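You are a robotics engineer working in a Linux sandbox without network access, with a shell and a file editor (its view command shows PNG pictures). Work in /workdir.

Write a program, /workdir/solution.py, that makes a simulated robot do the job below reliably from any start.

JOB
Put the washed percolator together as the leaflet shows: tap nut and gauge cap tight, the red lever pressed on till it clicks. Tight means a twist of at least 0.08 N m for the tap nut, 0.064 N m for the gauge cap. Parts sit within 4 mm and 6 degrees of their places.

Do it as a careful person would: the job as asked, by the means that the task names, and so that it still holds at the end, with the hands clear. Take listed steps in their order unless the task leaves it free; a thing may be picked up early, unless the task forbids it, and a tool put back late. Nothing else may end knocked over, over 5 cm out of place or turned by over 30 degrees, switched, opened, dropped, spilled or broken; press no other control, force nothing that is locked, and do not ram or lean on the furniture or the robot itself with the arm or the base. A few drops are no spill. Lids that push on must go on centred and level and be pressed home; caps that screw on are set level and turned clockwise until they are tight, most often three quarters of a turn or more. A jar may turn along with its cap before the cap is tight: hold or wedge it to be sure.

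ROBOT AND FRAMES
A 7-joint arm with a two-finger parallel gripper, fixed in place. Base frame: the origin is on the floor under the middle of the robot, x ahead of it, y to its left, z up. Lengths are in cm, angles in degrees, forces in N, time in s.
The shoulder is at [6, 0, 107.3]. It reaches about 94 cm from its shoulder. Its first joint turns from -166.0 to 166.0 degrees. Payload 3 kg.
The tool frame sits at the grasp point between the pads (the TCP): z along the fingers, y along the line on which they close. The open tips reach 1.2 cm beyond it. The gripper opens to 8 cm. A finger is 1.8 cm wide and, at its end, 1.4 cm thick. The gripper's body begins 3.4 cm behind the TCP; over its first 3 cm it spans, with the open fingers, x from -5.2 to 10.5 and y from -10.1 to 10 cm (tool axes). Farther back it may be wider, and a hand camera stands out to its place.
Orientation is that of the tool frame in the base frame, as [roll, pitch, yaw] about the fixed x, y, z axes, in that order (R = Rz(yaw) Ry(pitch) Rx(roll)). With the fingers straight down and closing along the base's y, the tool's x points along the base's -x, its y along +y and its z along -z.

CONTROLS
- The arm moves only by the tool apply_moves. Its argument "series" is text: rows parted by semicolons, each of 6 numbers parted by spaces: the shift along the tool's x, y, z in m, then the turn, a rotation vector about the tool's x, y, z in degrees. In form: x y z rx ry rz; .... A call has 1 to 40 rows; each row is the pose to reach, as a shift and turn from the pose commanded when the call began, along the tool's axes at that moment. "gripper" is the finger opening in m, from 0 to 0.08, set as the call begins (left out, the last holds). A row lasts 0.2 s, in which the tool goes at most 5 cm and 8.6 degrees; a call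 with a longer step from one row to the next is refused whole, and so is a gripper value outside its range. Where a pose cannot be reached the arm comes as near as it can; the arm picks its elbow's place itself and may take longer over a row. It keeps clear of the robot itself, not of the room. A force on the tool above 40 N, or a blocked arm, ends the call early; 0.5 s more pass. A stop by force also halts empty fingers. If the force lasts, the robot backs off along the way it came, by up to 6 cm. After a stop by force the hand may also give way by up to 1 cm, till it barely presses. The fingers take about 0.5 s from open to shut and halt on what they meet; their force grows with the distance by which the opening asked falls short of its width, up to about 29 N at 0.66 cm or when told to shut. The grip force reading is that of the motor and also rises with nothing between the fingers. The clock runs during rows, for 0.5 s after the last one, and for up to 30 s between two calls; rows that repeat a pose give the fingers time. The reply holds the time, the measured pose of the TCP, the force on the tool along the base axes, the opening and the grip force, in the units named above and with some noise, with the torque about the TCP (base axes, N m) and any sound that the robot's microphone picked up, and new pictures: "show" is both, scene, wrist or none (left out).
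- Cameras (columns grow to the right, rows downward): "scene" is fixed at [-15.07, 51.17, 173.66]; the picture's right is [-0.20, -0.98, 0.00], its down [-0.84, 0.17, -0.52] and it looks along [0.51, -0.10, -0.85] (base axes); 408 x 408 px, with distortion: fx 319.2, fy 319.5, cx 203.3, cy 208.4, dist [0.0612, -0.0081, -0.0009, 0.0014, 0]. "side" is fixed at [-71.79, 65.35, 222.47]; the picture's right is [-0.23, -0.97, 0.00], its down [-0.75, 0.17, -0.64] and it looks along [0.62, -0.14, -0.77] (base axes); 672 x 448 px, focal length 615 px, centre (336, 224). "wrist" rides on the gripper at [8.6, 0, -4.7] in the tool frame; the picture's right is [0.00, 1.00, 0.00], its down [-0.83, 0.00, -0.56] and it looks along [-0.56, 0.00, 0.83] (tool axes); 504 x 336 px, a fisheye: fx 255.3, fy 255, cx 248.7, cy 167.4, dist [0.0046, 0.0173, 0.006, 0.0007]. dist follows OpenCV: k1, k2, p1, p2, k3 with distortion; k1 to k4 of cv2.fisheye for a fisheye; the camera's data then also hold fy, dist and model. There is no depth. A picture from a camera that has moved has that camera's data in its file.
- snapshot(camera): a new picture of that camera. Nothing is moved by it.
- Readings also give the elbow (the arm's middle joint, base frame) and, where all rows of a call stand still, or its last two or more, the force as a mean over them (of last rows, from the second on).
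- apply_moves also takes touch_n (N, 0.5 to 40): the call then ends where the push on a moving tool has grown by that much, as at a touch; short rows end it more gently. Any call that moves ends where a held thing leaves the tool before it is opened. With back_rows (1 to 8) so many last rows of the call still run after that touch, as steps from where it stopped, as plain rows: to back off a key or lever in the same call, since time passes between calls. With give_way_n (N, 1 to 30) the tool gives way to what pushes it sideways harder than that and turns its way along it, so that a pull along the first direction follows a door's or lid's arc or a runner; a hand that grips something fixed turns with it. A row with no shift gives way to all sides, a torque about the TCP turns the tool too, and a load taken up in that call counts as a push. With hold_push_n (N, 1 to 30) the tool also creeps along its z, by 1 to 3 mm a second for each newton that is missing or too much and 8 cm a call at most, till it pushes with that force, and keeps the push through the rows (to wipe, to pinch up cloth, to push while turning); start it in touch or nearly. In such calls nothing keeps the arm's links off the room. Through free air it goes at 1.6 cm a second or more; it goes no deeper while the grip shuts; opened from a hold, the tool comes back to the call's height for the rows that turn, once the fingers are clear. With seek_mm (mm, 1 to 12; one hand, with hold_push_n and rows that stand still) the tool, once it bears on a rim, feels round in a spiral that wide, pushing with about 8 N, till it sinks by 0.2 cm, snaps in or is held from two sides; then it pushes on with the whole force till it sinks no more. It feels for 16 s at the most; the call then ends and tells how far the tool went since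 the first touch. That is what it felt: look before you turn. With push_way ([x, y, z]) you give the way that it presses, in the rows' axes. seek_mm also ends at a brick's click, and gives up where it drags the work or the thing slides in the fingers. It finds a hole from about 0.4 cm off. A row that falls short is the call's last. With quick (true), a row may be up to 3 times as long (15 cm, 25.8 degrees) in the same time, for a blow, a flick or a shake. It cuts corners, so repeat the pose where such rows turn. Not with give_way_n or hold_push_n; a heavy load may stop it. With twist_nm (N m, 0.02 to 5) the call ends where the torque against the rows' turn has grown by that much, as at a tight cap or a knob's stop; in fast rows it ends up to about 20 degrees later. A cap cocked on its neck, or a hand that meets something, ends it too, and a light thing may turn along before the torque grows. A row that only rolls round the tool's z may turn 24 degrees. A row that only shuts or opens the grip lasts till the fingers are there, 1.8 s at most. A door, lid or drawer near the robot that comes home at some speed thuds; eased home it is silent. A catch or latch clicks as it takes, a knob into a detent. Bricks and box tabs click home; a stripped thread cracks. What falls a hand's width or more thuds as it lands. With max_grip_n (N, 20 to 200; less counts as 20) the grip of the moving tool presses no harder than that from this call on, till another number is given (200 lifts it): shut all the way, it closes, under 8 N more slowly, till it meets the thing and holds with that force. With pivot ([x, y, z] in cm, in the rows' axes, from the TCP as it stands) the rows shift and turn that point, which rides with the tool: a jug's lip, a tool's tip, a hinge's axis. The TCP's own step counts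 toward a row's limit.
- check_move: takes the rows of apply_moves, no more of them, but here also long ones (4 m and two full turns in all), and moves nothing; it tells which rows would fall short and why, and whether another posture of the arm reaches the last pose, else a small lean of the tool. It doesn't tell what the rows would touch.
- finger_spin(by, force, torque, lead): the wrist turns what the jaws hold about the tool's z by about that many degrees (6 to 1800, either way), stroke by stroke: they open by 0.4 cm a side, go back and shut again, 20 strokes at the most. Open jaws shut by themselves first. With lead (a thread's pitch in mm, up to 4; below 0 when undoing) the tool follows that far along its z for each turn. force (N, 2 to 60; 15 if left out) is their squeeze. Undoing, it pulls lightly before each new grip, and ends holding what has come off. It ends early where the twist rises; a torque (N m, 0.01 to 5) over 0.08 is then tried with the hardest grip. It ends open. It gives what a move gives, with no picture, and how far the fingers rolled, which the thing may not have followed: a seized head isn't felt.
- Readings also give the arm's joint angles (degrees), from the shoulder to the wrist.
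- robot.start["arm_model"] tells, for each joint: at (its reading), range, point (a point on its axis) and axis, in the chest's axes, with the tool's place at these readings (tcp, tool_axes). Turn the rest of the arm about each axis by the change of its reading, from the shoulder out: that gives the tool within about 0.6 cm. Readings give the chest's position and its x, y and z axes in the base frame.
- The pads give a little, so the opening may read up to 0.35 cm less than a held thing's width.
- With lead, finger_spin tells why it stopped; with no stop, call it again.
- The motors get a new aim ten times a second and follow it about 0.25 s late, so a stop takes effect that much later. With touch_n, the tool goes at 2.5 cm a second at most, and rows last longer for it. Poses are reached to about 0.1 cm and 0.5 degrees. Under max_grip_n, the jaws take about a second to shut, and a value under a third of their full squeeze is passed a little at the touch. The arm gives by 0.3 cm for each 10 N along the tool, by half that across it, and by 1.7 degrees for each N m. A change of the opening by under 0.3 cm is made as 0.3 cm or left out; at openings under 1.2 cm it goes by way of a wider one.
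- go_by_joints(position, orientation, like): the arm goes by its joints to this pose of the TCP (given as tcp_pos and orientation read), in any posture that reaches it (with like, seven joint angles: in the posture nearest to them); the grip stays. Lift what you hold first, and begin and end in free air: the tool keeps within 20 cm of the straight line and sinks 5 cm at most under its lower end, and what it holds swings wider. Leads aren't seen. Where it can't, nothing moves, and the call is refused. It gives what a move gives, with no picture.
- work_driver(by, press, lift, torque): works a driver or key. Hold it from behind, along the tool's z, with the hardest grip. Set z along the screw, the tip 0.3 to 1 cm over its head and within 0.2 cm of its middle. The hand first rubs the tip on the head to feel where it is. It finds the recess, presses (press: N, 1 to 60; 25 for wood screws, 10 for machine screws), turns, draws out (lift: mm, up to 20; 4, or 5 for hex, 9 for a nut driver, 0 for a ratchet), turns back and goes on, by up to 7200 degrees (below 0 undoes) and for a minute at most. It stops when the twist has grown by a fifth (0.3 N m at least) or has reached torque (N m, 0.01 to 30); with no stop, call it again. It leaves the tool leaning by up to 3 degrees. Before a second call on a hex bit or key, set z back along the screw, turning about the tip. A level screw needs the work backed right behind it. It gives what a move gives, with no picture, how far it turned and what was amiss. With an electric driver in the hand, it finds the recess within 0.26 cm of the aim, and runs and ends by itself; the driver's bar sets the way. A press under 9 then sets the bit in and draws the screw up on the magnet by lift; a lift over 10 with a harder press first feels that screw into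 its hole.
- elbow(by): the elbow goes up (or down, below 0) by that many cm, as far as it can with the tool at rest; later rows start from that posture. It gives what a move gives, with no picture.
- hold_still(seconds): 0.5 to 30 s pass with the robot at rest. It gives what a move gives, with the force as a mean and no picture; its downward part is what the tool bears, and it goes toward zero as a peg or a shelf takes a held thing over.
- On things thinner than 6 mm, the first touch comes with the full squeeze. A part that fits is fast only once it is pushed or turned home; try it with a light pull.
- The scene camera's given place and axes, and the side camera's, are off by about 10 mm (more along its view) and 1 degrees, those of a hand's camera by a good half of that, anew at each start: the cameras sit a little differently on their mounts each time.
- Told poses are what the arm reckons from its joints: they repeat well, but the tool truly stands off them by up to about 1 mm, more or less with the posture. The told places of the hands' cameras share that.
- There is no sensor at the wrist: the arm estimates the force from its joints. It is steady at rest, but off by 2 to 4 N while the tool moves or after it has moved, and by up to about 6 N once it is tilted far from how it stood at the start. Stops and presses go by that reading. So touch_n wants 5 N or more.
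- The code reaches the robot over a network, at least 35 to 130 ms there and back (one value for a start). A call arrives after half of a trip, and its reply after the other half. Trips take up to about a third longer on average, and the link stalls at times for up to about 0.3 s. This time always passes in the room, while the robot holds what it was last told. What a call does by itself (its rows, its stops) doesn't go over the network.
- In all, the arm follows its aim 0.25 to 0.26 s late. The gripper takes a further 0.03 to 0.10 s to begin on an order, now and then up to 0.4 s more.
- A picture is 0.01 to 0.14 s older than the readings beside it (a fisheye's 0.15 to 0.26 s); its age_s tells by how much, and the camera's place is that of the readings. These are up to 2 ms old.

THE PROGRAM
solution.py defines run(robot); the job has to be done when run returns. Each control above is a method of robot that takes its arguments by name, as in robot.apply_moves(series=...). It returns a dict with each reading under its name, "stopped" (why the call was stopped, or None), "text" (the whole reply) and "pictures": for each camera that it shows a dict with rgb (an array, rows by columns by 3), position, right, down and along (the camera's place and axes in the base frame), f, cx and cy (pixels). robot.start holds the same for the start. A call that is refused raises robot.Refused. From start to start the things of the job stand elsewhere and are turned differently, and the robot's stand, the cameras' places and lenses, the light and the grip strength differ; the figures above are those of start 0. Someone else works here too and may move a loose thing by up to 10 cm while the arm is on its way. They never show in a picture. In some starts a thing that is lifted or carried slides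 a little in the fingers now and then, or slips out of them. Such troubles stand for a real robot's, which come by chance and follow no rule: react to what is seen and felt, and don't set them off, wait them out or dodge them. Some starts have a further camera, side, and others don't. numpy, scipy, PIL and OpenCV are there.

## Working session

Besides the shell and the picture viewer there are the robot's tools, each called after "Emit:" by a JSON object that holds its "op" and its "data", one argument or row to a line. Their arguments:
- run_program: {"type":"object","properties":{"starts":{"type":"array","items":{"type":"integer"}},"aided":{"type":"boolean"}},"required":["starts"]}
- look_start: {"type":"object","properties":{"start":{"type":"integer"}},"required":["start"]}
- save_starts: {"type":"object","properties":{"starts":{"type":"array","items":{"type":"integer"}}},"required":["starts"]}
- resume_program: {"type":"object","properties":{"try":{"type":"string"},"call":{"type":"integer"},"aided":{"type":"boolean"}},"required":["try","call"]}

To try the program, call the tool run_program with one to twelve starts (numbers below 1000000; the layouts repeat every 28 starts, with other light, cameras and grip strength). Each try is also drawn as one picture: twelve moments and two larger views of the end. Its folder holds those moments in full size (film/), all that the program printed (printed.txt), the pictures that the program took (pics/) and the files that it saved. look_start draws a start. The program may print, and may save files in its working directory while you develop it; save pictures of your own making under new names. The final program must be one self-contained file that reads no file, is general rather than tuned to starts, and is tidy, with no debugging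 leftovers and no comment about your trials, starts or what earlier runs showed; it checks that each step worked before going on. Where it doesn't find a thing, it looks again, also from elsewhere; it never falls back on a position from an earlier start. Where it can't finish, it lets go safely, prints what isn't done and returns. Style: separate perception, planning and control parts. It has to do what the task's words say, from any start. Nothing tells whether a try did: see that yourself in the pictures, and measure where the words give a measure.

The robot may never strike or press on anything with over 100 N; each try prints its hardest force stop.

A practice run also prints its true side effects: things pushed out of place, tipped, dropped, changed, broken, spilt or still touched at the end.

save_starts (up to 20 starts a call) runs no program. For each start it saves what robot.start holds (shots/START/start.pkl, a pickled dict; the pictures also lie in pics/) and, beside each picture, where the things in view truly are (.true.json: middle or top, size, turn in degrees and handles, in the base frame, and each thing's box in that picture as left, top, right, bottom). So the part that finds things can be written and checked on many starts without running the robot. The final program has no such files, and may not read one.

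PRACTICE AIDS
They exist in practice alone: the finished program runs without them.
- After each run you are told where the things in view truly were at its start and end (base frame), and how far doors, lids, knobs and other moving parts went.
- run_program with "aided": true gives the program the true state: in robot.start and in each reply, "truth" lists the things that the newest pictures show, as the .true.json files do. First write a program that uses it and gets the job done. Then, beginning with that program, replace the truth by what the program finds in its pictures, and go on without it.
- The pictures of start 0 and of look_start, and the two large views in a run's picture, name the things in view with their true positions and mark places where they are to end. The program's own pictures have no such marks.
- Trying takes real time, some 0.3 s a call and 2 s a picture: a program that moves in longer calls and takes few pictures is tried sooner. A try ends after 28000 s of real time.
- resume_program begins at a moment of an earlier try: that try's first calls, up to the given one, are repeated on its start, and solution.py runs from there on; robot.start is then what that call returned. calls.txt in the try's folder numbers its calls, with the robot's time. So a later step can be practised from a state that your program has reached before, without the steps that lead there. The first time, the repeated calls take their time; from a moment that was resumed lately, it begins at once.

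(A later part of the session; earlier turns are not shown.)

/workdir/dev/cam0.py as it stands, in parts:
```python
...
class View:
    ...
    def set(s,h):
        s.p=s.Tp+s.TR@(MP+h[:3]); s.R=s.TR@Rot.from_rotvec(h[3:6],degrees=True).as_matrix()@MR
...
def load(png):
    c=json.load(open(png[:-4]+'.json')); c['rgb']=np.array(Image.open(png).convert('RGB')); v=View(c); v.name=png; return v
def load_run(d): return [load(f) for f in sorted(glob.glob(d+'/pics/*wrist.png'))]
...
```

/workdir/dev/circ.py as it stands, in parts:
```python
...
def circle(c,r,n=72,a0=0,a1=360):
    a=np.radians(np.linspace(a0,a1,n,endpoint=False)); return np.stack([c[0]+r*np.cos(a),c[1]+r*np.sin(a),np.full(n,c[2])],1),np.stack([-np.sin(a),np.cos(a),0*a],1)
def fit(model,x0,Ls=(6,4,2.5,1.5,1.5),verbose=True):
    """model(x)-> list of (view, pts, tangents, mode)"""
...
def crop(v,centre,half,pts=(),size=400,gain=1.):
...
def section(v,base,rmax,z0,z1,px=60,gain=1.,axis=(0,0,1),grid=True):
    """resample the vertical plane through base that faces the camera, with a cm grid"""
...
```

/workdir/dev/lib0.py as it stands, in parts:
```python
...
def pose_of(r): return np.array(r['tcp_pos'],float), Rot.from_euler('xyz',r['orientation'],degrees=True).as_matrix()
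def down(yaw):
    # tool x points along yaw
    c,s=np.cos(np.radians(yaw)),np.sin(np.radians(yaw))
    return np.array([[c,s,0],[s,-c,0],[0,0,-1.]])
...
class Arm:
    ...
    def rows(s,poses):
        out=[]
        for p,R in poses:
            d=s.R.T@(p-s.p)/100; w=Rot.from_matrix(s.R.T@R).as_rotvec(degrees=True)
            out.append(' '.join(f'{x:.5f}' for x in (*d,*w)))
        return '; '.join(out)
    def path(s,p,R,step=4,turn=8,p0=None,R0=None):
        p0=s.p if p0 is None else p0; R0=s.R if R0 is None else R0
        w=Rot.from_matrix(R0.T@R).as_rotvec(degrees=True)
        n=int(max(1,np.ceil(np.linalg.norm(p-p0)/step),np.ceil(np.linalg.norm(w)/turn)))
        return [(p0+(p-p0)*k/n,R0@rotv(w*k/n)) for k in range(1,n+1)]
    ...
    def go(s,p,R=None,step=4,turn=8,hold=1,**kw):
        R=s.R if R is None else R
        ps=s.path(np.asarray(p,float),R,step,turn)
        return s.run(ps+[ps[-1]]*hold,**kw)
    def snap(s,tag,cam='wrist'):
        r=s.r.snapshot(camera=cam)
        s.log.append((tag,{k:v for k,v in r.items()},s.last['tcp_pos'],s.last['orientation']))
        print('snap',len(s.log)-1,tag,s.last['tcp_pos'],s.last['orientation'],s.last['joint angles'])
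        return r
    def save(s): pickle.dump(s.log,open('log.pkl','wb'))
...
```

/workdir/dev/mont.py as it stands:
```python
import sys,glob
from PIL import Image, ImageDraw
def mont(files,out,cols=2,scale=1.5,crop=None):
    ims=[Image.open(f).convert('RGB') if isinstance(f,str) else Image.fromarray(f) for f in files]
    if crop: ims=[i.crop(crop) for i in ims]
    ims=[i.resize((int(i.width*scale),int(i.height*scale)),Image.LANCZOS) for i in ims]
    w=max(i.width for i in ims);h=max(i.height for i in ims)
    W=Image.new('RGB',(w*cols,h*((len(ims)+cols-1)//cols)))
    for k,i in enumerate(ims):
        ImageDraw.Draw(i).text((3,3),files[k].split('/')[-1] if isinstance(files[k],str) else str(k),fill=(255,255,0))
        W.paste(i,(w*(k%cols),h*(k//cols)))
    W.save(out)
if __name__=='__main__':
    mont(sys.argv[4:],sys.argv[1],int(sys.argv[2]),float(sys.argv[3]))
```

View /workdir/view/a.png

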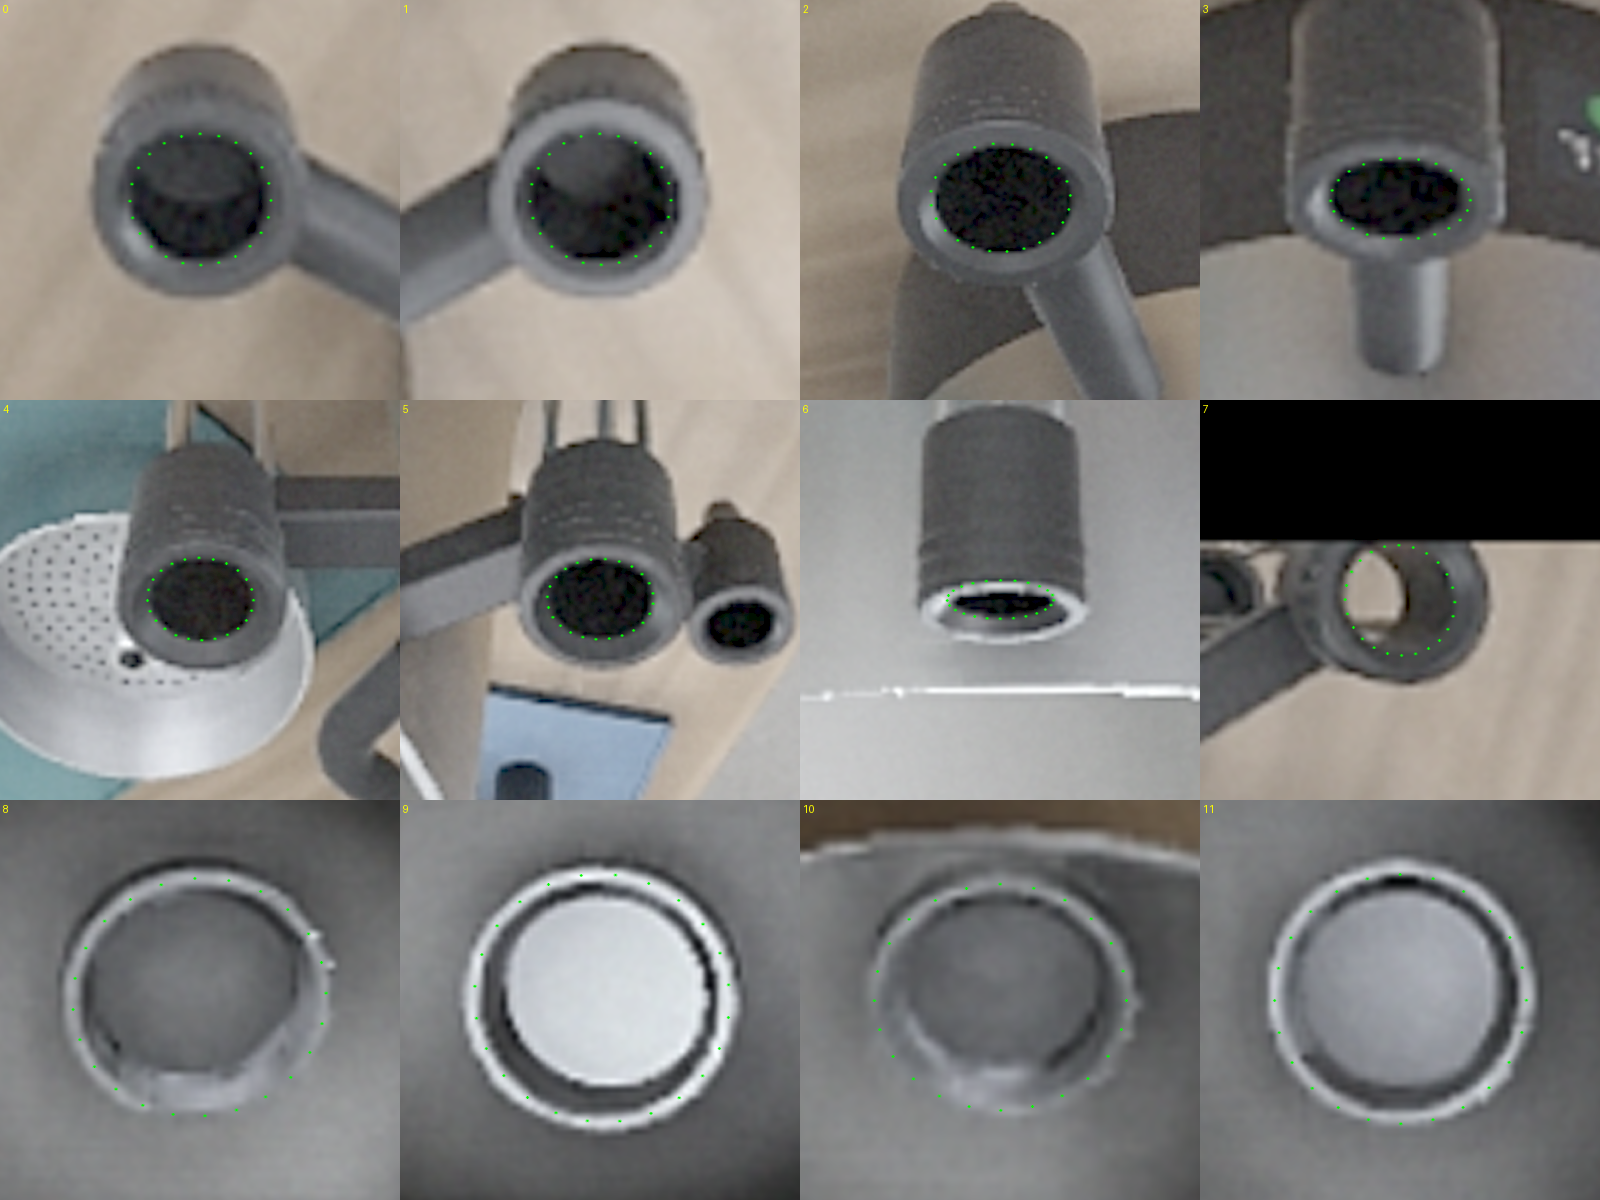

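View /workdir/view/b.png

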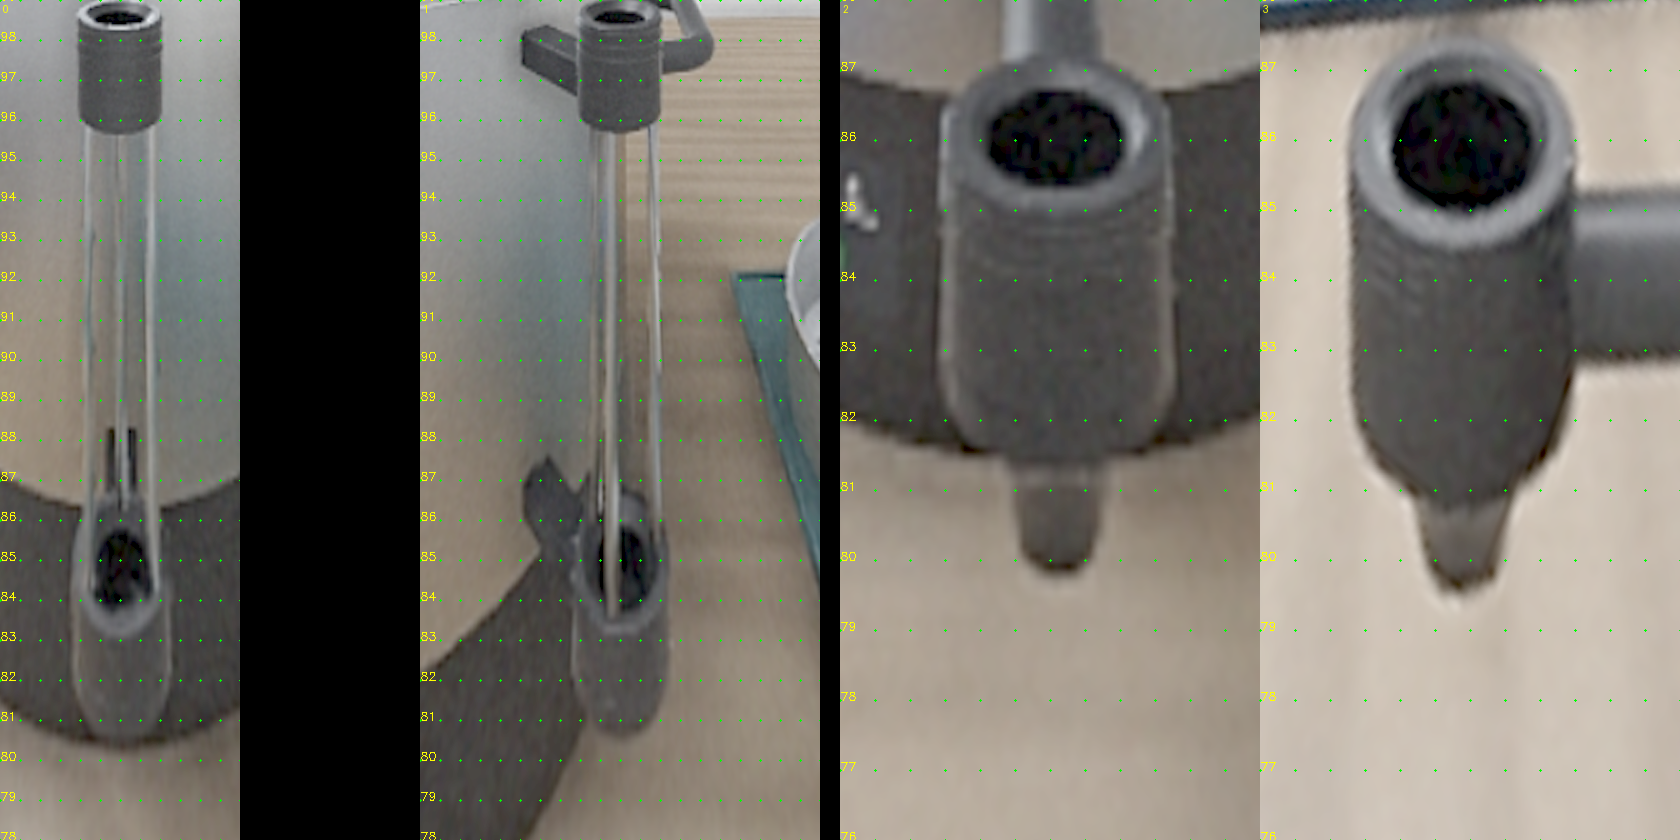

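```bash
cd /workdir; cat > dev/t4.py <<'E'
import sys; sys.path.insert(0,'dev')
from circ import *
A=load_run('runs/005_start0')[1:];B=load_run('runs/006_start0')[1:]
h=np.load('dev/h0.npy')
for v in A+B: v.set(h)
def cf(name,vs,x0,mode,Ls=(5,4,3,2,1.5,1.5)):
    x=fit(lambda x:[(v,*circle(x[:3],x[3],48),mode) for v in vs],x0,Ls=Ls); print(name,x); return x
nut=cf('nut hole',[A[10],A[11],A[12],A[14],A[9]],[12.2,52.9,76.6,.55],1)
cap=cf('cap',[A[6],A[7],A[8],A[9]],[23.3,44.1,77.9,1.4],0)
lid=cf('lid',[A[14],A[0],A[1],A[2],A[3],A[6],A[8]],[26.9,60.1,75.8,10.3],-1)
bas=cf('basket',[A[17],A[16],A[15],B[14],B[16]],[69.5,23.3,79.8,6.9],2)
bh=cf('basket hole',[A[17],A[16],A[15],B[14],B[16]],[69.5,23.3,79.8,.5],1,(3,2,1.5,1.5))
ph=cf('plate hole',[A[17],A[16],A[15],B[13],A[18]],[66.6,4.95,76.8,.5],1,(3,2,1.5,1.5))
mont([section(A[13],[5.5,53.4,74.8],2.5,-1.5,6,70),section(A[11],[*nut[:2],74.8],2.5,-2.5,5,70,2),section(A[7],[*cap[:2],74.8],2.5,-2,5.5,70,2),
 section(A[9],[*lid[:2],74.8],2.5,0,7.5,70,1.5),section(A[16],[*ph[:2],74.8],2.5,-2,5.5,70,1),section(A[17],[*bh[:2],74.8],2.5,-1,6.5,70,1)],'view/a.png',6,.8)
ax=np.array([np.cos(np.radians(94)),np.sin(np.radians(94)),0])
mont([section(B[18],[88.4,32.8,74],3,-2,16,50),section(B[9],[55,12.6,74.8],3,-1,17,50),section(A[8],[20.3,47.2,75.8],2,-3.5,3.5,100,axis=[np.cos(np.radians(-25)),np.sin(np.radians(-25)),0]),section(A[9],[*lid[:2],74.8],11,-6,8,25,1)],'view/b.png',4,.75)
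ims=[]
for v in (B[8],B[10],B[11],B[12]): ims.append(crop(v,v.Tp+v.TR@[0,{id(B[8]):-4,id(B[10]):-2.5,id(B[11]):-1,id(B[12]):0}[id(v)],0],2.5,gain=2))
for f in ('shots/3','shots/5','shots/9','shots/1'):
    v=load(f+'/pics/000_wrist.png'); ims.append(crop(v,v.Tp+v.TR@[0,-4,0],2.5,gain=2))
mont(ims,'view/c.png',4,1)
E
python3 dev/t4.py
```

```text
 med [0.46, 0.13, 0.09, 0.67, 0.83]
nut hole [12.14  52.901 76.684  0.536]
 med [0.34, 0.42, 0.29, 0.43]
cap [23.271 44.09  77.872  1.477]
 med [0.91, 0.14, 0.39, 0.22, 0.15, 0.17, 0.19]
lid [26.734 60.011 76.12  10.269]
 med [0.16, 0.18, 0.41, 0.63, 0.33]
basket [69.233 23.421 79.945  6.854]
 med [0.17, 0.09, 0.75, 0.8, 1.08]
basket hole [69.269 23.428 79.801  0.533]
 med [0.1, 0.13, 0.56, 0.2, 0.61]
plate hole [66.55   5.001 76.952  0.531]
```

View /workdir/view/a.png

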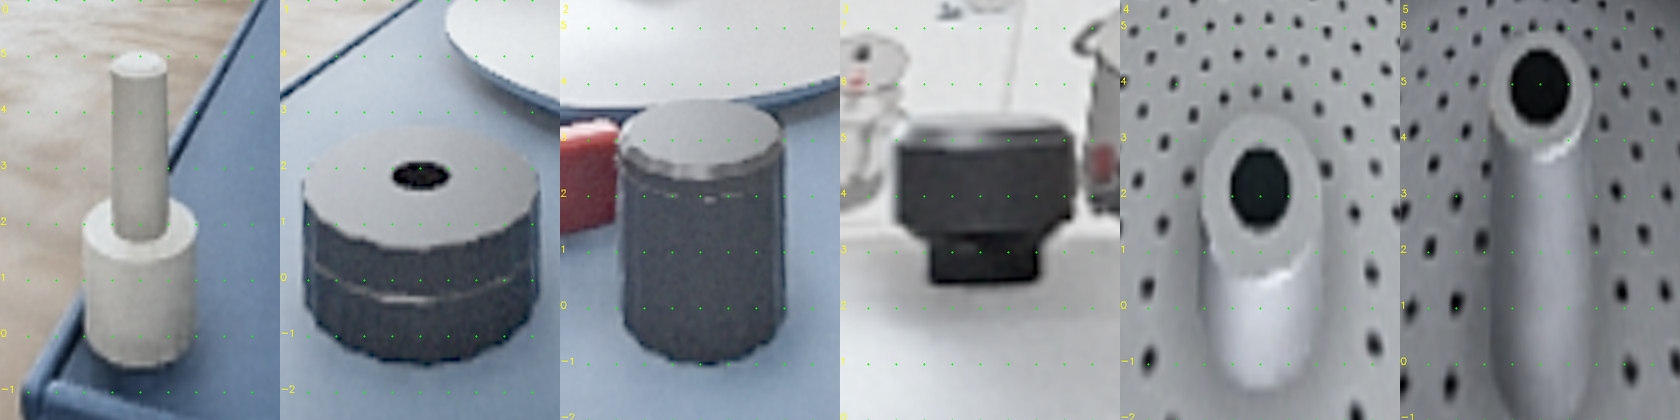

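View /workdir/view/b.png

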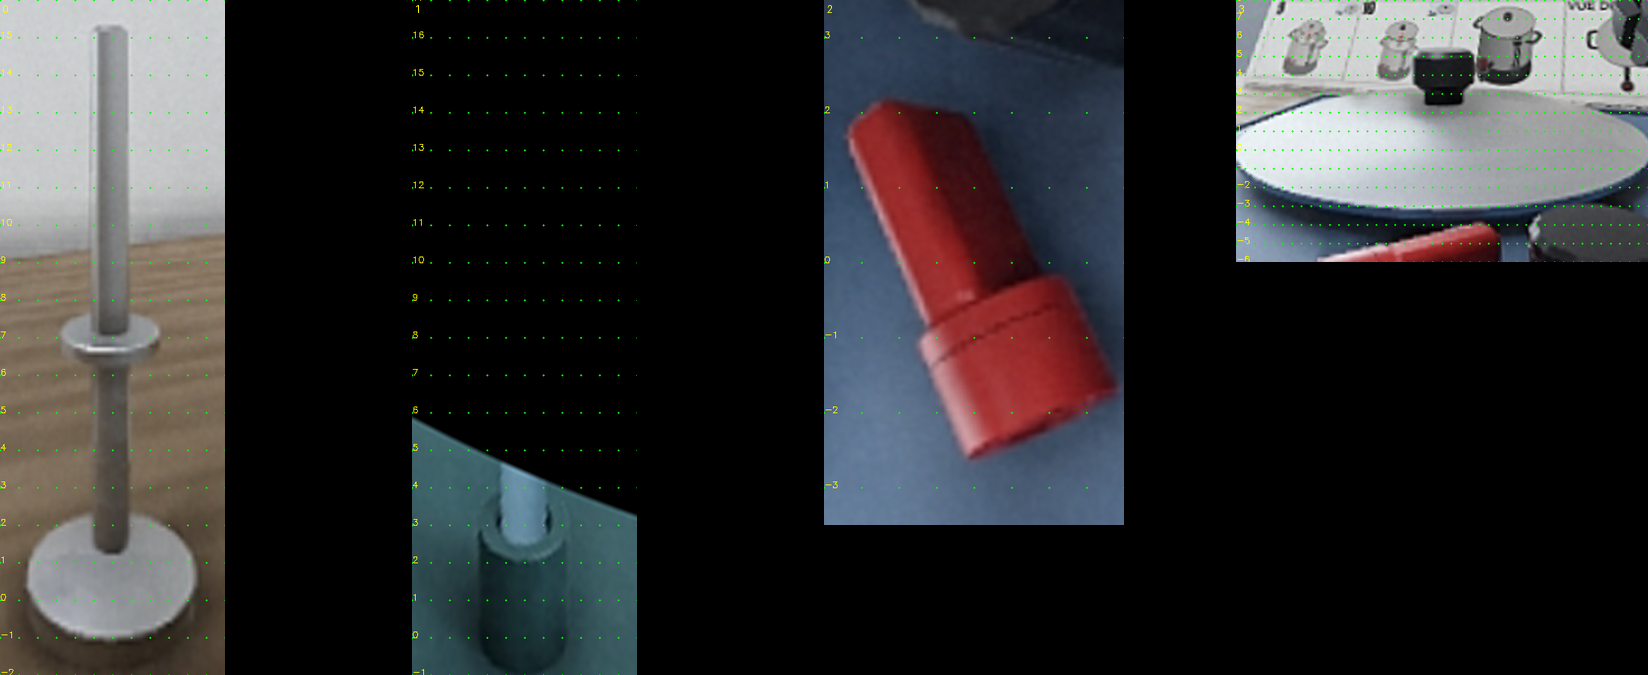

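View /workdir/view/c.png

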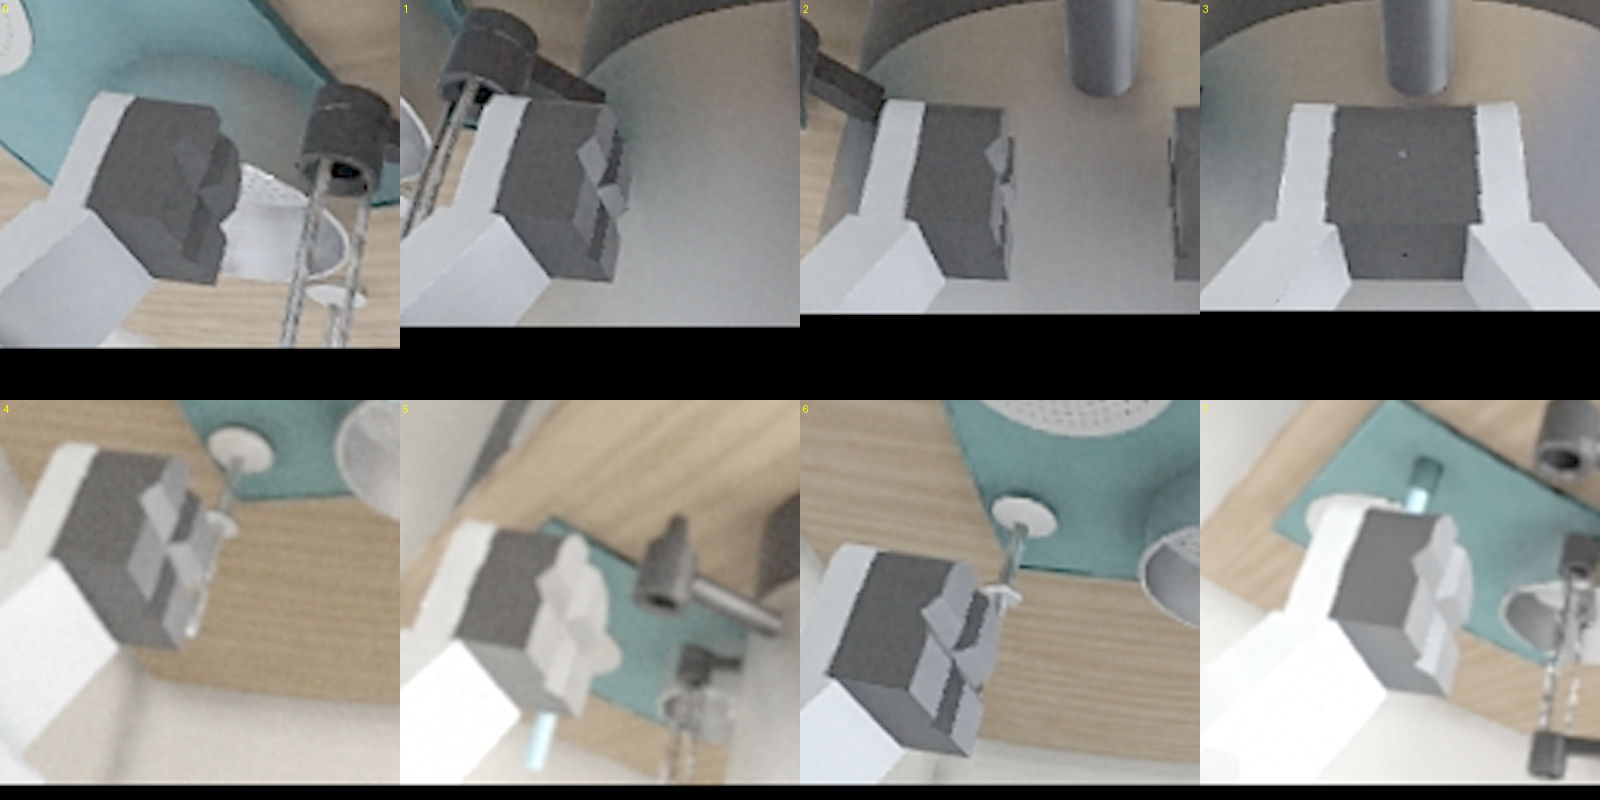

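```bash
cd /workdir; cat >> dev/lib0.py <<'E'
Z=np.array([0,0,1.])
def brief(tag,r):
    t=[l for l in r['text'].split('\n') if not l.startswith(('joint angles','elbow','chest'))]
    print(tag,'|',' | '.join(t).replace('contact_force','F').replace('orientation','o').replace('ft_torque','T').replace('gripper_force','gf').replace('grip_width','w').replace('tcp_pos','p'))
def tell(r,*names):
    for t in r.get('truth',[]):
        if t['name'] in names: print('     truth',t['name'],t['centre'],t['yaw'],t['tilt'],t['foot_top_z'])
def sync(A): A.p,A.R=pose_of(A.last)
def goto(A,p,R=None,**kw):
    R=A.R if R is None else R
    A.go(p,R,**kw); sync(A); r=A.go(p,R,hold=0); return r
def grip(A,w,**kw): return A.go(A.p,gripper=w/100,hold=0,**kw)
def touch(A,d,n=6,step=.3,**kw):
    ps=A.path(A.p+d,A.R,step)
    r=A.r.apply_moves(series=A.rows(ps),touch_n=n,**kw); A.last=r; sync(A); return r
def raw(A,ps,**kw):
    r=A.r.apply_moves(series=A.rows(ps),**kw); A.last=r; sync(A); return r
E
cat dev/lib0.py > solution.py; cat >> solution.py <<'E'
def run(robot):
    A=Arm(robot)
    tap=np.array([38.68,28.2,0])
    pl=np.array([5.5,53.4,0])
    A.go([30,30,105],down(225)); A.go(pl+95*Z,down(255))
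    A.go(pl+84*Z,gripper=.035)
    brief('above',goto(A,pl+[.3,.1,79.1]))
    brief('grip',grip(A,0))
    brief('lift',A.go(pl+[.3,.1,84])); tell(A.snap('held'),'tap plunger')
    A.go([25,35,94],down(225)); brief('over',goto(A,tap+(86.2+4.3+1)*Z)); tell(A.snap('over'),'tap plunger')
    brief('touch',touch(A,-5*Z))
    brief('still',raw(A,[(A.p,A.R)]*3))
    brief('open',grip(A,3))
    A.go(A.p+5*Z); tell(A.snap('in'),'tap plunger')
    nut=np.array([12.17,52.9,0])
    A.go([25,35,95],down(225),gripper=.065); A.go(nut+82*Z,down(255))
    brief('above',goto(A,nut+76.4*Z))
    brief('grip',grip(A,0))
    brief('lift',A.go(nut+84*Z)); tell(A.snap('held'),'tap nut')
    A.go([25,35,95],down(225)); brief('over',goto(A,tap+91.5*Z)); tell(A.snap('over'),'tap nut')
    brief('touch',touch(A,-6*Z))
    brief('still',raw(A,[(A.p,A.R)]*3))
    tell(A.snap('on'),'tap nut','tap plunger'); A.snap('s','scene'); A.snap('s','side')
    A.save()
E
```

```text
(no output)
```

Emit:
{"op": "run_program", "data": {
  "starts": [0],
  "aided": true
}}

```text
start 0: the program ran to its end; ended at 39 s after 33 calls; force stops 0; side effects: pc bonnet is still touched; picture: runs/007_start0/film.png
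truly, at the start (base frame, cm): percolator middle [48.0, 37.4, 86.3], turned -45.0 degrees; tap plunger middle [5.5, 53.4, 77.2], turned -120.0 degrees; sight tube middle [55.0, 12.6, 83.1], turned -44.0 degrees; pump stem middle [88.4, 32.8, 81.6], turned 115.0 degrees; filter basket middle [69.5, 23.3, 77.3], turned -44.0 degrees; spreader plate middle [66.6, 4.9, 75.8], turned -44.0 degrees; percolator lid middle [26.9, 60.1, 77.4], turned -40.0 degrees; tap nut middle [12.2, 52.9, 75.7], turned -81.0 degrees; tap lever middle [20.3, 47.2, 75.8], turned 4.0 degrees; gauge cap middle [23.3, 44.1, 76.3], turned -27.0 degrees
truly, at the end (base frame, cm): percolator middle [48.0, 37.4, 86.3], turned -45.0 degrees; tap plunger middle [38.7, 28.2, 85.9], turned -148.0 degrees; sight tube middle [55.0, 12.6, 83.1], turned -44.0 degrees; pump stem middle [88.4, 32.8, 81.6], turned 115.0 degrees; filter basket middle [69.5, 23.3, 77.3], turned -44.0 degrees; spreader plate middle [66.6, 4.9, 75.8], turned -44.0 degrees; percolator lid middle [26.9, 60.1, 77.4], turned -40.0 degrees; tap nut middle [38.6, 28.1, 87.0], turned -111.0 degrees; tap lever middle [20.3, 47.2, 75.8], turned 4.0 degrees; gauge cap middle [23.3, 44.1, 76.3], turned -27.0 degrees; blue parts tray middle [23.8, 56.5, 74.5], turned -40.0 degrees; teal parts tray middle [68.0, 13.9, 75.9], turned -44.0 degrees
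] | o: [179.7, -0.1, -135.0] | F: [1.0, 0.1, -0.7] | mean force: [1.6, 0.34, -0.76] | T: [0.08, 0.22, 0.19] | w: 3.02 | gf: 0.1 | joints allow a turn about the tool's z of: [120.0, -200.0]
snap 2 in [38.65, 28.19, 94.57] [-180.0, -0.3, -134.9] [27.5, -8.3, 13.6, 148.7, 3.1, 39.7, -6.5]
     truth tap plunger [38.8, 28.2, 85.9] -148.0 0 [83.4, 88.3]
above | time: 26.6 | p: [12.18, 52.87, 76.39] | o: [179.8, -0.2, -105.0] | F: [0.1, -1.3, -0.1] | T: [0.15, 0.03, 0.03] | w: 6.52 | gf: 0.1 | joints allow a turn about the tool's z of: [140.0, -260.0]
grip | time: 28.1 | p: [12.18, 52.91, 76.39] | o: [179.8, -0.2, -105.0] | F: [1.2, -0.4, -0.5] | mean force: [1.06, -0.86, -0.69] | T: [0.0, 0.15, 0.24] | w: 4.12 | gf: 28.9 | joints allow a turn about the tool's z of: [140.0, -260.0]
lift | time: 29.2 | p: [12.17, 52.97, 84.0] | o: [179.8, -0.2, -105.1] | F: [1.9, 1.0, -1.0] | T: [-0.23, 0.35, 0.09] | w: 4.12 | gf: 29.4 | joints allow a turn about the tool's z of: [130.0, -260.0]
snap 3 held [12.17, 52.97, 84.0] [179.8, -0.2, -105.1] [51.5, 23.5, 30.2, 129.8, -21.9, 31.7, 23.6]
     truth tap nut [12.2, 52.9, 83.3] -81.0 0 [82.4, 84.2]
over | time: 33.8 | p: [38.66, 28.25, 91.44] | o: [179.7, 0.1, -135.0] | F: [1.6, 0.5, -1.5] | T: [-0.17, 0.08, -0.01] | w: 4.12 | gf: 29.0 | joints allow a turn about the tool's z of: [120.0, -200.0]
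snap 4 over [38.66, 28.25, 91.44] [179.7, 0.1, -135.0] [24.1, -4.1, 17.0, 150.0, 2.8, 33.9, -6.3]
     truth tap nut [38.6, 28.2, 90.8] -111.0 0 [89.8, 91.7]
touch | time: 37.4 | p: [38.74, 28.24, 87.41] | o: [179.7, 0.1, -135.0] | F: [3.5, 2.3, -8.7] | T: [-0.13, 0.04, 0.21] | w: 4.12 | gf: 29.2 | joints allow a turn about the tool's z of: [120.0, -200.0] | stopped in row 15: the force on the tool changed by as much as was asked; the commanded pose now lies on the row's line, as far along as the tool got
still | time: 38.6 | p: [38.66, 28.22, 87.7] | o: [179.7, 0.1, -135.0] | F: [1.0, -1.0, -2.0] | mean force: [1.05, -0.08, -2.5] | T: [-0.05, 0.04, 0.08] | w: 4.12 | gf: 29.1 | joints allow a turn about the tool's z of: [120.0, -200.0]
snap 5 on [38.66, 28.22, 87.7] [179.7, 0.1, -135.0] [23.7, 1.9, 16.9, 150.6, -0.5, 27.5, -4.0]
     truth tap plunger [38.7, 28.2, 85.9] -148.0 1 [83.4, 88.3]
     truth tap nut [38.6, 28.1, 87.0] -111.0 0 [86.1, 87.9]
snap 6 s [38.66, 28.22, 87.7] [179.7, 0.1, -135.0] [23.7, 1.9, 16.9, 150.6, -0.5, 27.5, -4.0]
snap 7 s [38.66, 28.22, 87.7] [179.7, 0.1, -135.0] [23.7, 1.9, 16.9, 150.6, -0.5, 27.5, -4.0]
```

```bash
cd /workdir; D=$(ls -d runs/*|tail -1); head -c 2500 $D/printed.txt; tail -3 $D/calls.txt; python3 dev/mont.py view/a.png 3 1.05 $(ls $D/pics/*wrist.png|tail -n+2); python3 -c "
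import sys,glob; sys.path.insert(0,'dev')
from mont import mont
from PIL import Image
import numpy as np
a=sorted(glob.glob('$D/pics/*scene.png'))[-1];b=sorted(glob.glob('$D/pics/*side.png'))[-1]
mont([np.array(Image.open(a).crop((160,70,360,270))),np.array(Image.open(b).crop((280,50,480,250)))],'view/b.png',2,3.5)"
```

```text
above | time: 8.1 | p: [5.83, 53.45, 79.13] | o: [-179.9, 0.2, -105.1] | F: [0.9, 0.4, -0.8] | T: [-0.02, 0.01, 0.25] | w: 3.55 | gf: 0.0 | joints allow a turn about the tool's z of: [120.0, -270.0]
grip | time: 9.1 | p: [5.84, 53.46, 79.12] | o: [-179.9, -0.4, -105.1] | F: [-0.2, 0.9, -1.5] | mean force: [0.09, 0.76, -1.33] | T: [-0.04, 0.0, 0.23] | w: 0.92 | gf: 28.9 | joints allow a turn about the tool's z of: [120.0, -270.0]
lift | time: 10.2 | p: [5.86, 53.45, 84.04] | o: [-179.9, -0.1, -105.1] | F: [0.4, 2.1, -1.3] | T: [-0.03, 0.21, 0.03] | w: 0.92 | gf: 28.9 | joints allow a turn about the tool's z of: [120.0, -260.0]
snap 0 held [5.86, 53.45, 84.04] [-179.9, -0.1, -105.1] [59.0, 23.4, 29.6, 129.7, -22.0, 31.7, 30.6]
     truth tap plunger [5.8, 53.3, 82.2] -120.0 1 [79.7, 84.7]
over | time: 15.0 | p: [38.69, 28.18, 91.54] | o: [-179.9, 0.1, -135.0] | F: [0.3, -1.7, 0.5] | T: [0.14, -0.05, 0.08] | w: 0.92 | gf: 28.8 | joints allow a turn about the tool's z of: [120.0, -200.0]
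snap 1 over [38.69, 28.18, 91.54] [-179.9, 0.1, -135.0] [27.5, -4.2, 13.5, 150.1, 1.7, 33.9, -5.4]
     truth tap plunger [38.6, 28.1, 89.5] -148.0 0 [87.0, 91.9]
touch | time: 17.5 | p: [38.76, 28.24, 89.51] | o: [-179.9, 0.0, -134.9] | F: [2.1, 0.7, -1.3] | T: [-0.05, 0.09, 0.19] | w: 0.92 | gf: 29.1 | joints allow a turn about the tool's z of: [120.0, -200.0] | stopped in row 9: the force on the tool changed by as much as was asked; the commanded pose now lies on the row's line, as far along as the tool got
still | time: 18.6 | p: [38.72, 28.22, 89.53] | o: [-179.9, 0.2, -134.9] | F: [3.5, 1.3, -0.5] | mean force: [3.33, 1.34, -0.89] | T: [0.22, 0.05, 0.17] | w: 0.92 | gf: 29.2 | joints allow a turn about the tool's z of: [120.0, -200.0]
open | time: 19.6 | p: [38.67, 28.2, 89.5] | o: [179.7, -0.1, -135.0] | F: [1.0, 0.1, -0.7] | mean force: [1.6, 0.34, -0.76] | T: [0.08, 0.22, 0.19] | w: 3.02 | gf: 0.1 | joints allow a turn about the tool's z of: [120.0, -200.0]
snap 2 in [38.65, 28.19, 94.57] [-180.0, -0.3, -134.9] [27.5, -8.3, 13.6, 148.7, 3.1, 39.7, -6.5]
     truth tap plunger [38.8, 28.2, 85.9] -148.0 0 [83.4, 88.3]
above | time: 26.6 | p: [12.18, 52.87, 76.39] | o: [179.8, -0.2, -105.0] | F: [0.1, -1.3, -0.1] | T: [0.15, 0.03, 0.03] | w: 6.52 | gf: 0.1 | joints allow a turn about the tool's z of: [140.0, -260.0]
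grip | time: 28.1 | p: [12.18, 52.91, 76.39] | o: [179.8, -0.2, -105.0] | F: [1.2, -0.4, -0.5] | mean force: [1.06, -0.86, -0.69] | T: [0.0, 0.15, 0.24] | w:31 38.7 s snapshot
32 38.8 s snapshot
33 38.8 s snapshot
```

View /workdir/view/a.png

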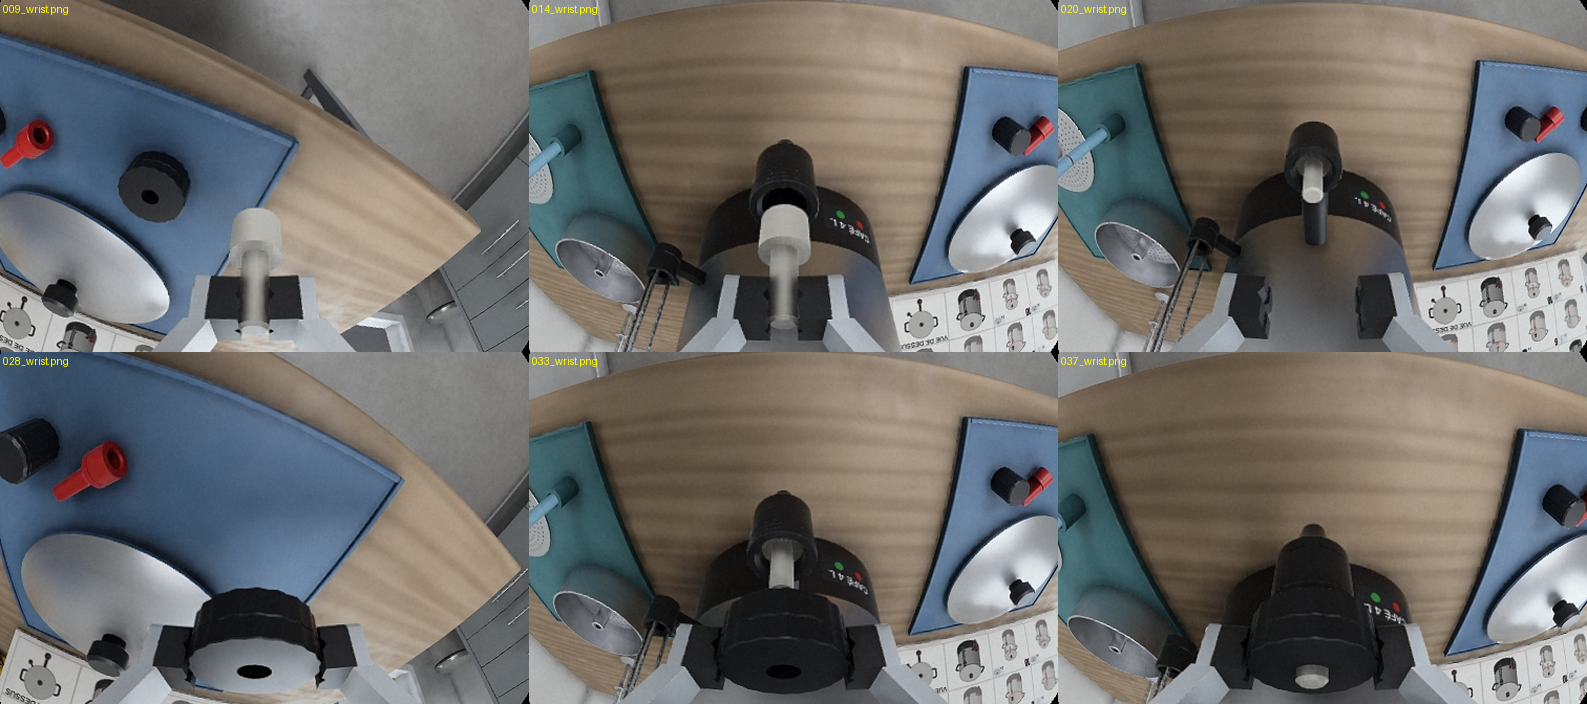

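View /workdir/view/b.png

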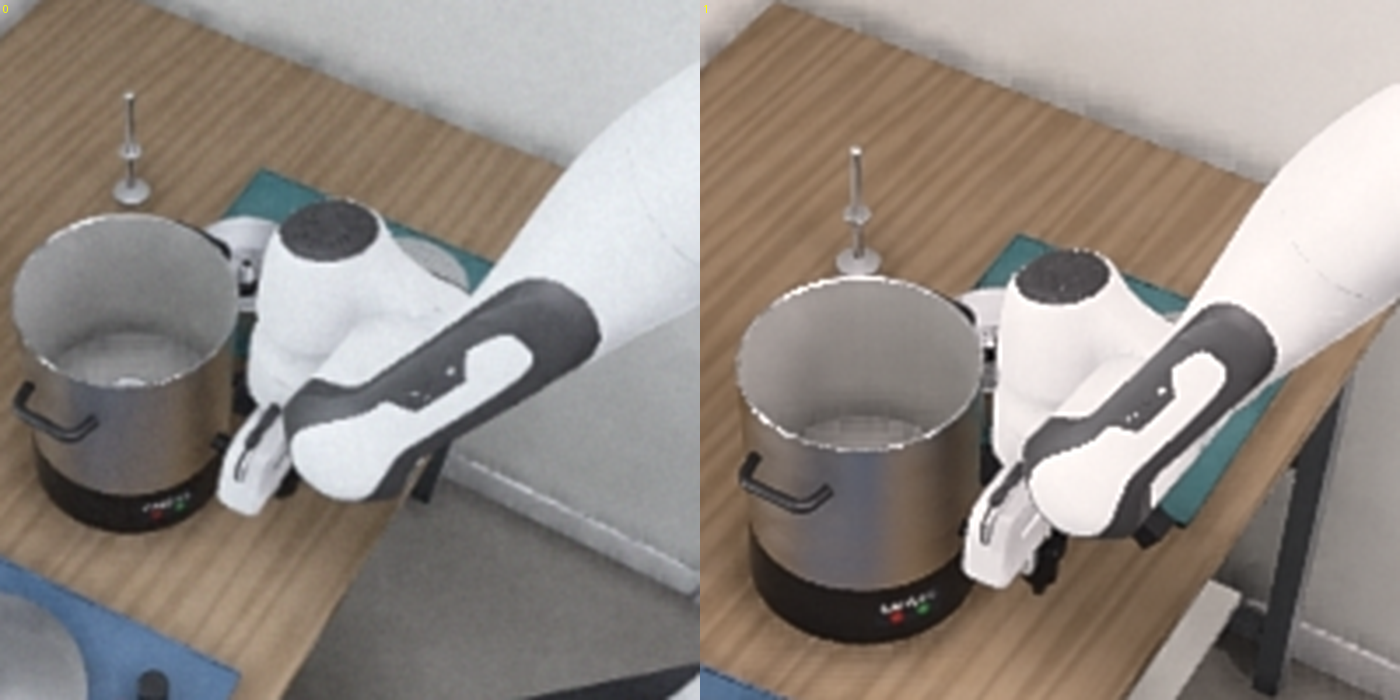

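```bash
cd /workdir; cat >> dev/lib0.py <<'E'
def short(tag,r):
    extra=[l for l in r['text'].split('\n') if not l.startswith(('joint','elbow','chest','time','tcp_pos','orient','contact_f','ft_t','grip','mean f'))]
    print(tag,r['time'],r['tcp_pos'],r['orientation'],'F',r['contact_force'],'T',r['ft_torque'],'w',r['grip_width'],r['gripper_force'],extra)
E
cat dev/lib0.py > solution.py; cat >> solution.py <<'E'
def run(robot):
    A=Arm(robot)
    tap=np.array([38.68,28.22,0])
    short('start',robot.start)
    for k in range(14):
        a0=225 if k==0 else 245
        ps=A.path(A.p,down(205),turn=8)
        r=raw(A,ps,hold_push_n=4,twist_nm=.25); short(f'turn{k}',r)
        tell(r,'tap nut')
        if r['stopped']: 
            short('still',robot.hold_still(seconds=.5))
            break
        z=A.p[2]
        grip(A,5.2)
        A.go(tap+z*Z,down(245),turn=20,hold=0)
        grip(A,0); sync(A)
        if k%4==3: tell(A.snap('on'),'tap nut')
    tell(A.snap('on'),'tap nut')
E
```

```text
(no output)
```

Emit:
{"op": "resume_program", "data": {
  "try": "007_start0",
  "call": 31,
  "aided": true
}}

```text
start 0: the program ran to its end; ended at 104 s after 49 calls; force stops 0; side effects: pc bonnet is still touched; picture: runs/008_start0/film.png
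truly, at the start (base frame, cm): percolator middle [48.0, 37.4, 86.3], turned -45.0 degrees; tap plunger middle [5.5, 53.4, 77.2], turned -120.0 degrees; sight tube middle [55.0, 12.6, 83.1], turned -44.0 degrees; pump stem middle [88.4, 32.8, 81.6], turned 115.0 degrees; filter basket middle [69.5, 23.3, 77.3], turned -44.0 degrees; spreader plate middle [66.6, 4.9, 75.8], turned -44.0 degrees; percolator lid middle [26.9, 60.1, 77.4], turned -40.0 degrees; tap nut middle [12.2, 52.9, 75.7], turned -81.0 degrees; tap lever middle [20.3, 47.2, 75.8], turned 4.0 degrees; gauge cap middle [23.3, 44.1, 76.3], turned -27.0 degrees
truly, at the end (base frame, cm): percolator middle [47.9, 37.4, 86.3], turned -45.0 degrees; tap plunger middle [38.6, 28.1, 85.9], turned -149.0 degrees; sight tube middle [55.0, 12.6, 83.1], turned -44.0 degrees; pump stem middle [88.4, 32.8, 81.6], turned 115.0 degrees; filter basket middle [69.5, 23.3, 77.3], turned -44.0 degrees; spreader plate middle [66.6, 4.9, 75.8], turned -44.0 degrees; percolator lid middle [26.9, 60.1, 77.4], turned -40.0 degrees; tap nut middle [38.6, 28.2, 86.3], turned 155.0 degrees; tap lever middle [20.3, 47.2, 75.8], turned 4.0 degrees; gauge cap middle [23.3, 44.1, 76.3], turned -27.0 degrees; blue parts tray middle [23.8, 56.5, 74.5], turned -40.0 degrees; teal parts tray middle [68.0, 13.9, 75.9], turned -44.0 degrees
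0.1, -155.1] F [1.2, 0.3, 2.5] T [-0.05, 0.23, 0.06] w 4.09 29.1 []
     truth tap nut [38.6, 28.2, 86.7] -172.0 0 [85.8, 87.6]
turn2 51.1 [38.69, 28.15, 86.93] [-179.9, 0.0, -155.0] F [0.3, -0.3, 2.0] T [-0.02, 0.19, 0.23] w 4.16 29.2 []
     truth tap nut [38.7, 28.2, 86.6] 148.0 0 [85.7, 87.5]
turn3 56.5 [38.77, 28.21, 86.79] [-179.9, 0.2, -155.2] F [1.7, -4.1, 4.8] T [-0.13, 0.15, 0.35] w 4.12 28.9 []
     truth tap nut [38.7, 28.2, 86.6] 107.0 0 [85.7, 87.5]
snap 0 on [38.64, 28.28, 86.64] [-180.0, 0.1, -115.0] [22.1, 3.8, 18.4, 150.6, -2.6, 25.7, -22.3]
     truth tap nut [38.6, 28.2, 86.6] 107.0 0 [85.7, 87.5]
turn4 62.2 [38.69, 28.22, 86.63] [-180.0, 0.1, -154.8] F [1.3, -3.3, 8.3] T [-0.39, 0.26, -0.02] w 4.12 29.1 []
     truth tap nut [38.6, 28.2, 86.6] 67.0 0 [85.7, 87.5]
turn5 67.8 [38.63, 28.27, 86.34] [179.9, 0.1, -155.1] F [2.5, -1.4, 2.1] T [0.08, 0.14, 0.16] w 4.16 28.9 []
     truth tap nut [38.6, 28.2, 86.5] 27.0 0 [85.6, 87.4]
turn6 73.1 [38.68, 28.2, 86.16] [179.9, 0.0, -155.3] F [-1.0, 0.1, 5.0] T [-0.27, -0.01, 0.1] w 4.12 29.0 []
     truth tap nut [38.6, 28.2, 86.5] -14.0 0 [85.6, 87.4]
turn7 78.6 [38.69, 28.19, 85.94] [-180.0, 0.1, -155.3] F [2.4, -2.1, 5.1] T [-0.52, -0.02, 0.05] w 4.09 28.7 []
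     truth tap nut [38.6, 28.1, 86.5] -55.0 0 [85.6, 87.4]
snap 1 on [38.62, 28.32, 85.74] [-180.0, 0.0, -114.8] [21.4, 5.5, 18.9, 150.5, -4.3, 24.4, -21.2]
     truth tap nut [38.6, 28.2, 86.5] -55.0 0 [85.6, 87.4]
turn8 85.0 [38.69, 28.22, 85.7] [-180.0, 0.0, -155.3] F [0.6, -4.4, 6.2] T [-0.01, -0.01, 0.16] w 4.1 28.6 []
     truth tap nut [38.6, 28.2, 86.4] -95.0 0 [85.5, 87.3]
turn9 90.8 [38.74, 28.23, 85.53] [179.8, 0.0, -155.1] F [3.5, -0.6, 4.3] T [-0.02, 0.18, 0.13] w 4.12 29.3 []
     truth tap nut [38.6, 28.1, 86.4] -136.0 0 [85.5, 87.3]
turn10 97.5 [38.63, 28.21, 85.35] [-179.9, 0.1, -155.0] F [2.4, -4.6, 4.8] T [0.22, 0.14, 0.21] w 4.14 29.1 []
     truth tap nut [38.6, 28.2, 86.4] -176.0 0 [85.5, 87.3]
turn11 103.3 [38.62, 28.25, 85.1] [-179.9, 0.1, -143.7] F [1.2, -0.8, 0.1] T [0.16, 0.09, 0.17] w 4.1 28.9 ['stopped in row 5: the torque grew by the amount asked; the commanded pose is now the measured one']
     truth tap nut [38.6, 28.2, 86.3] 155.0 0 [85.4, 87.2]
still 104.3 [38.62, 28.25, 85.1] [-179.9, 0.0, -143.7] F [1.1, -0.5, -0.4] T [0.13, 0.09, 0.16] w 4.1 28.9 []
snap 2 on [38.62, 28.25, 85.1] [-179.9, 0.1, -143.7] [24.0, 6.5, 16.1, 150.5, -4.9, 23.2, 8.1]
     truth tap nut [38.6, 28.2, 86.3] 155.0 0 [85.4, 87.2]
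```

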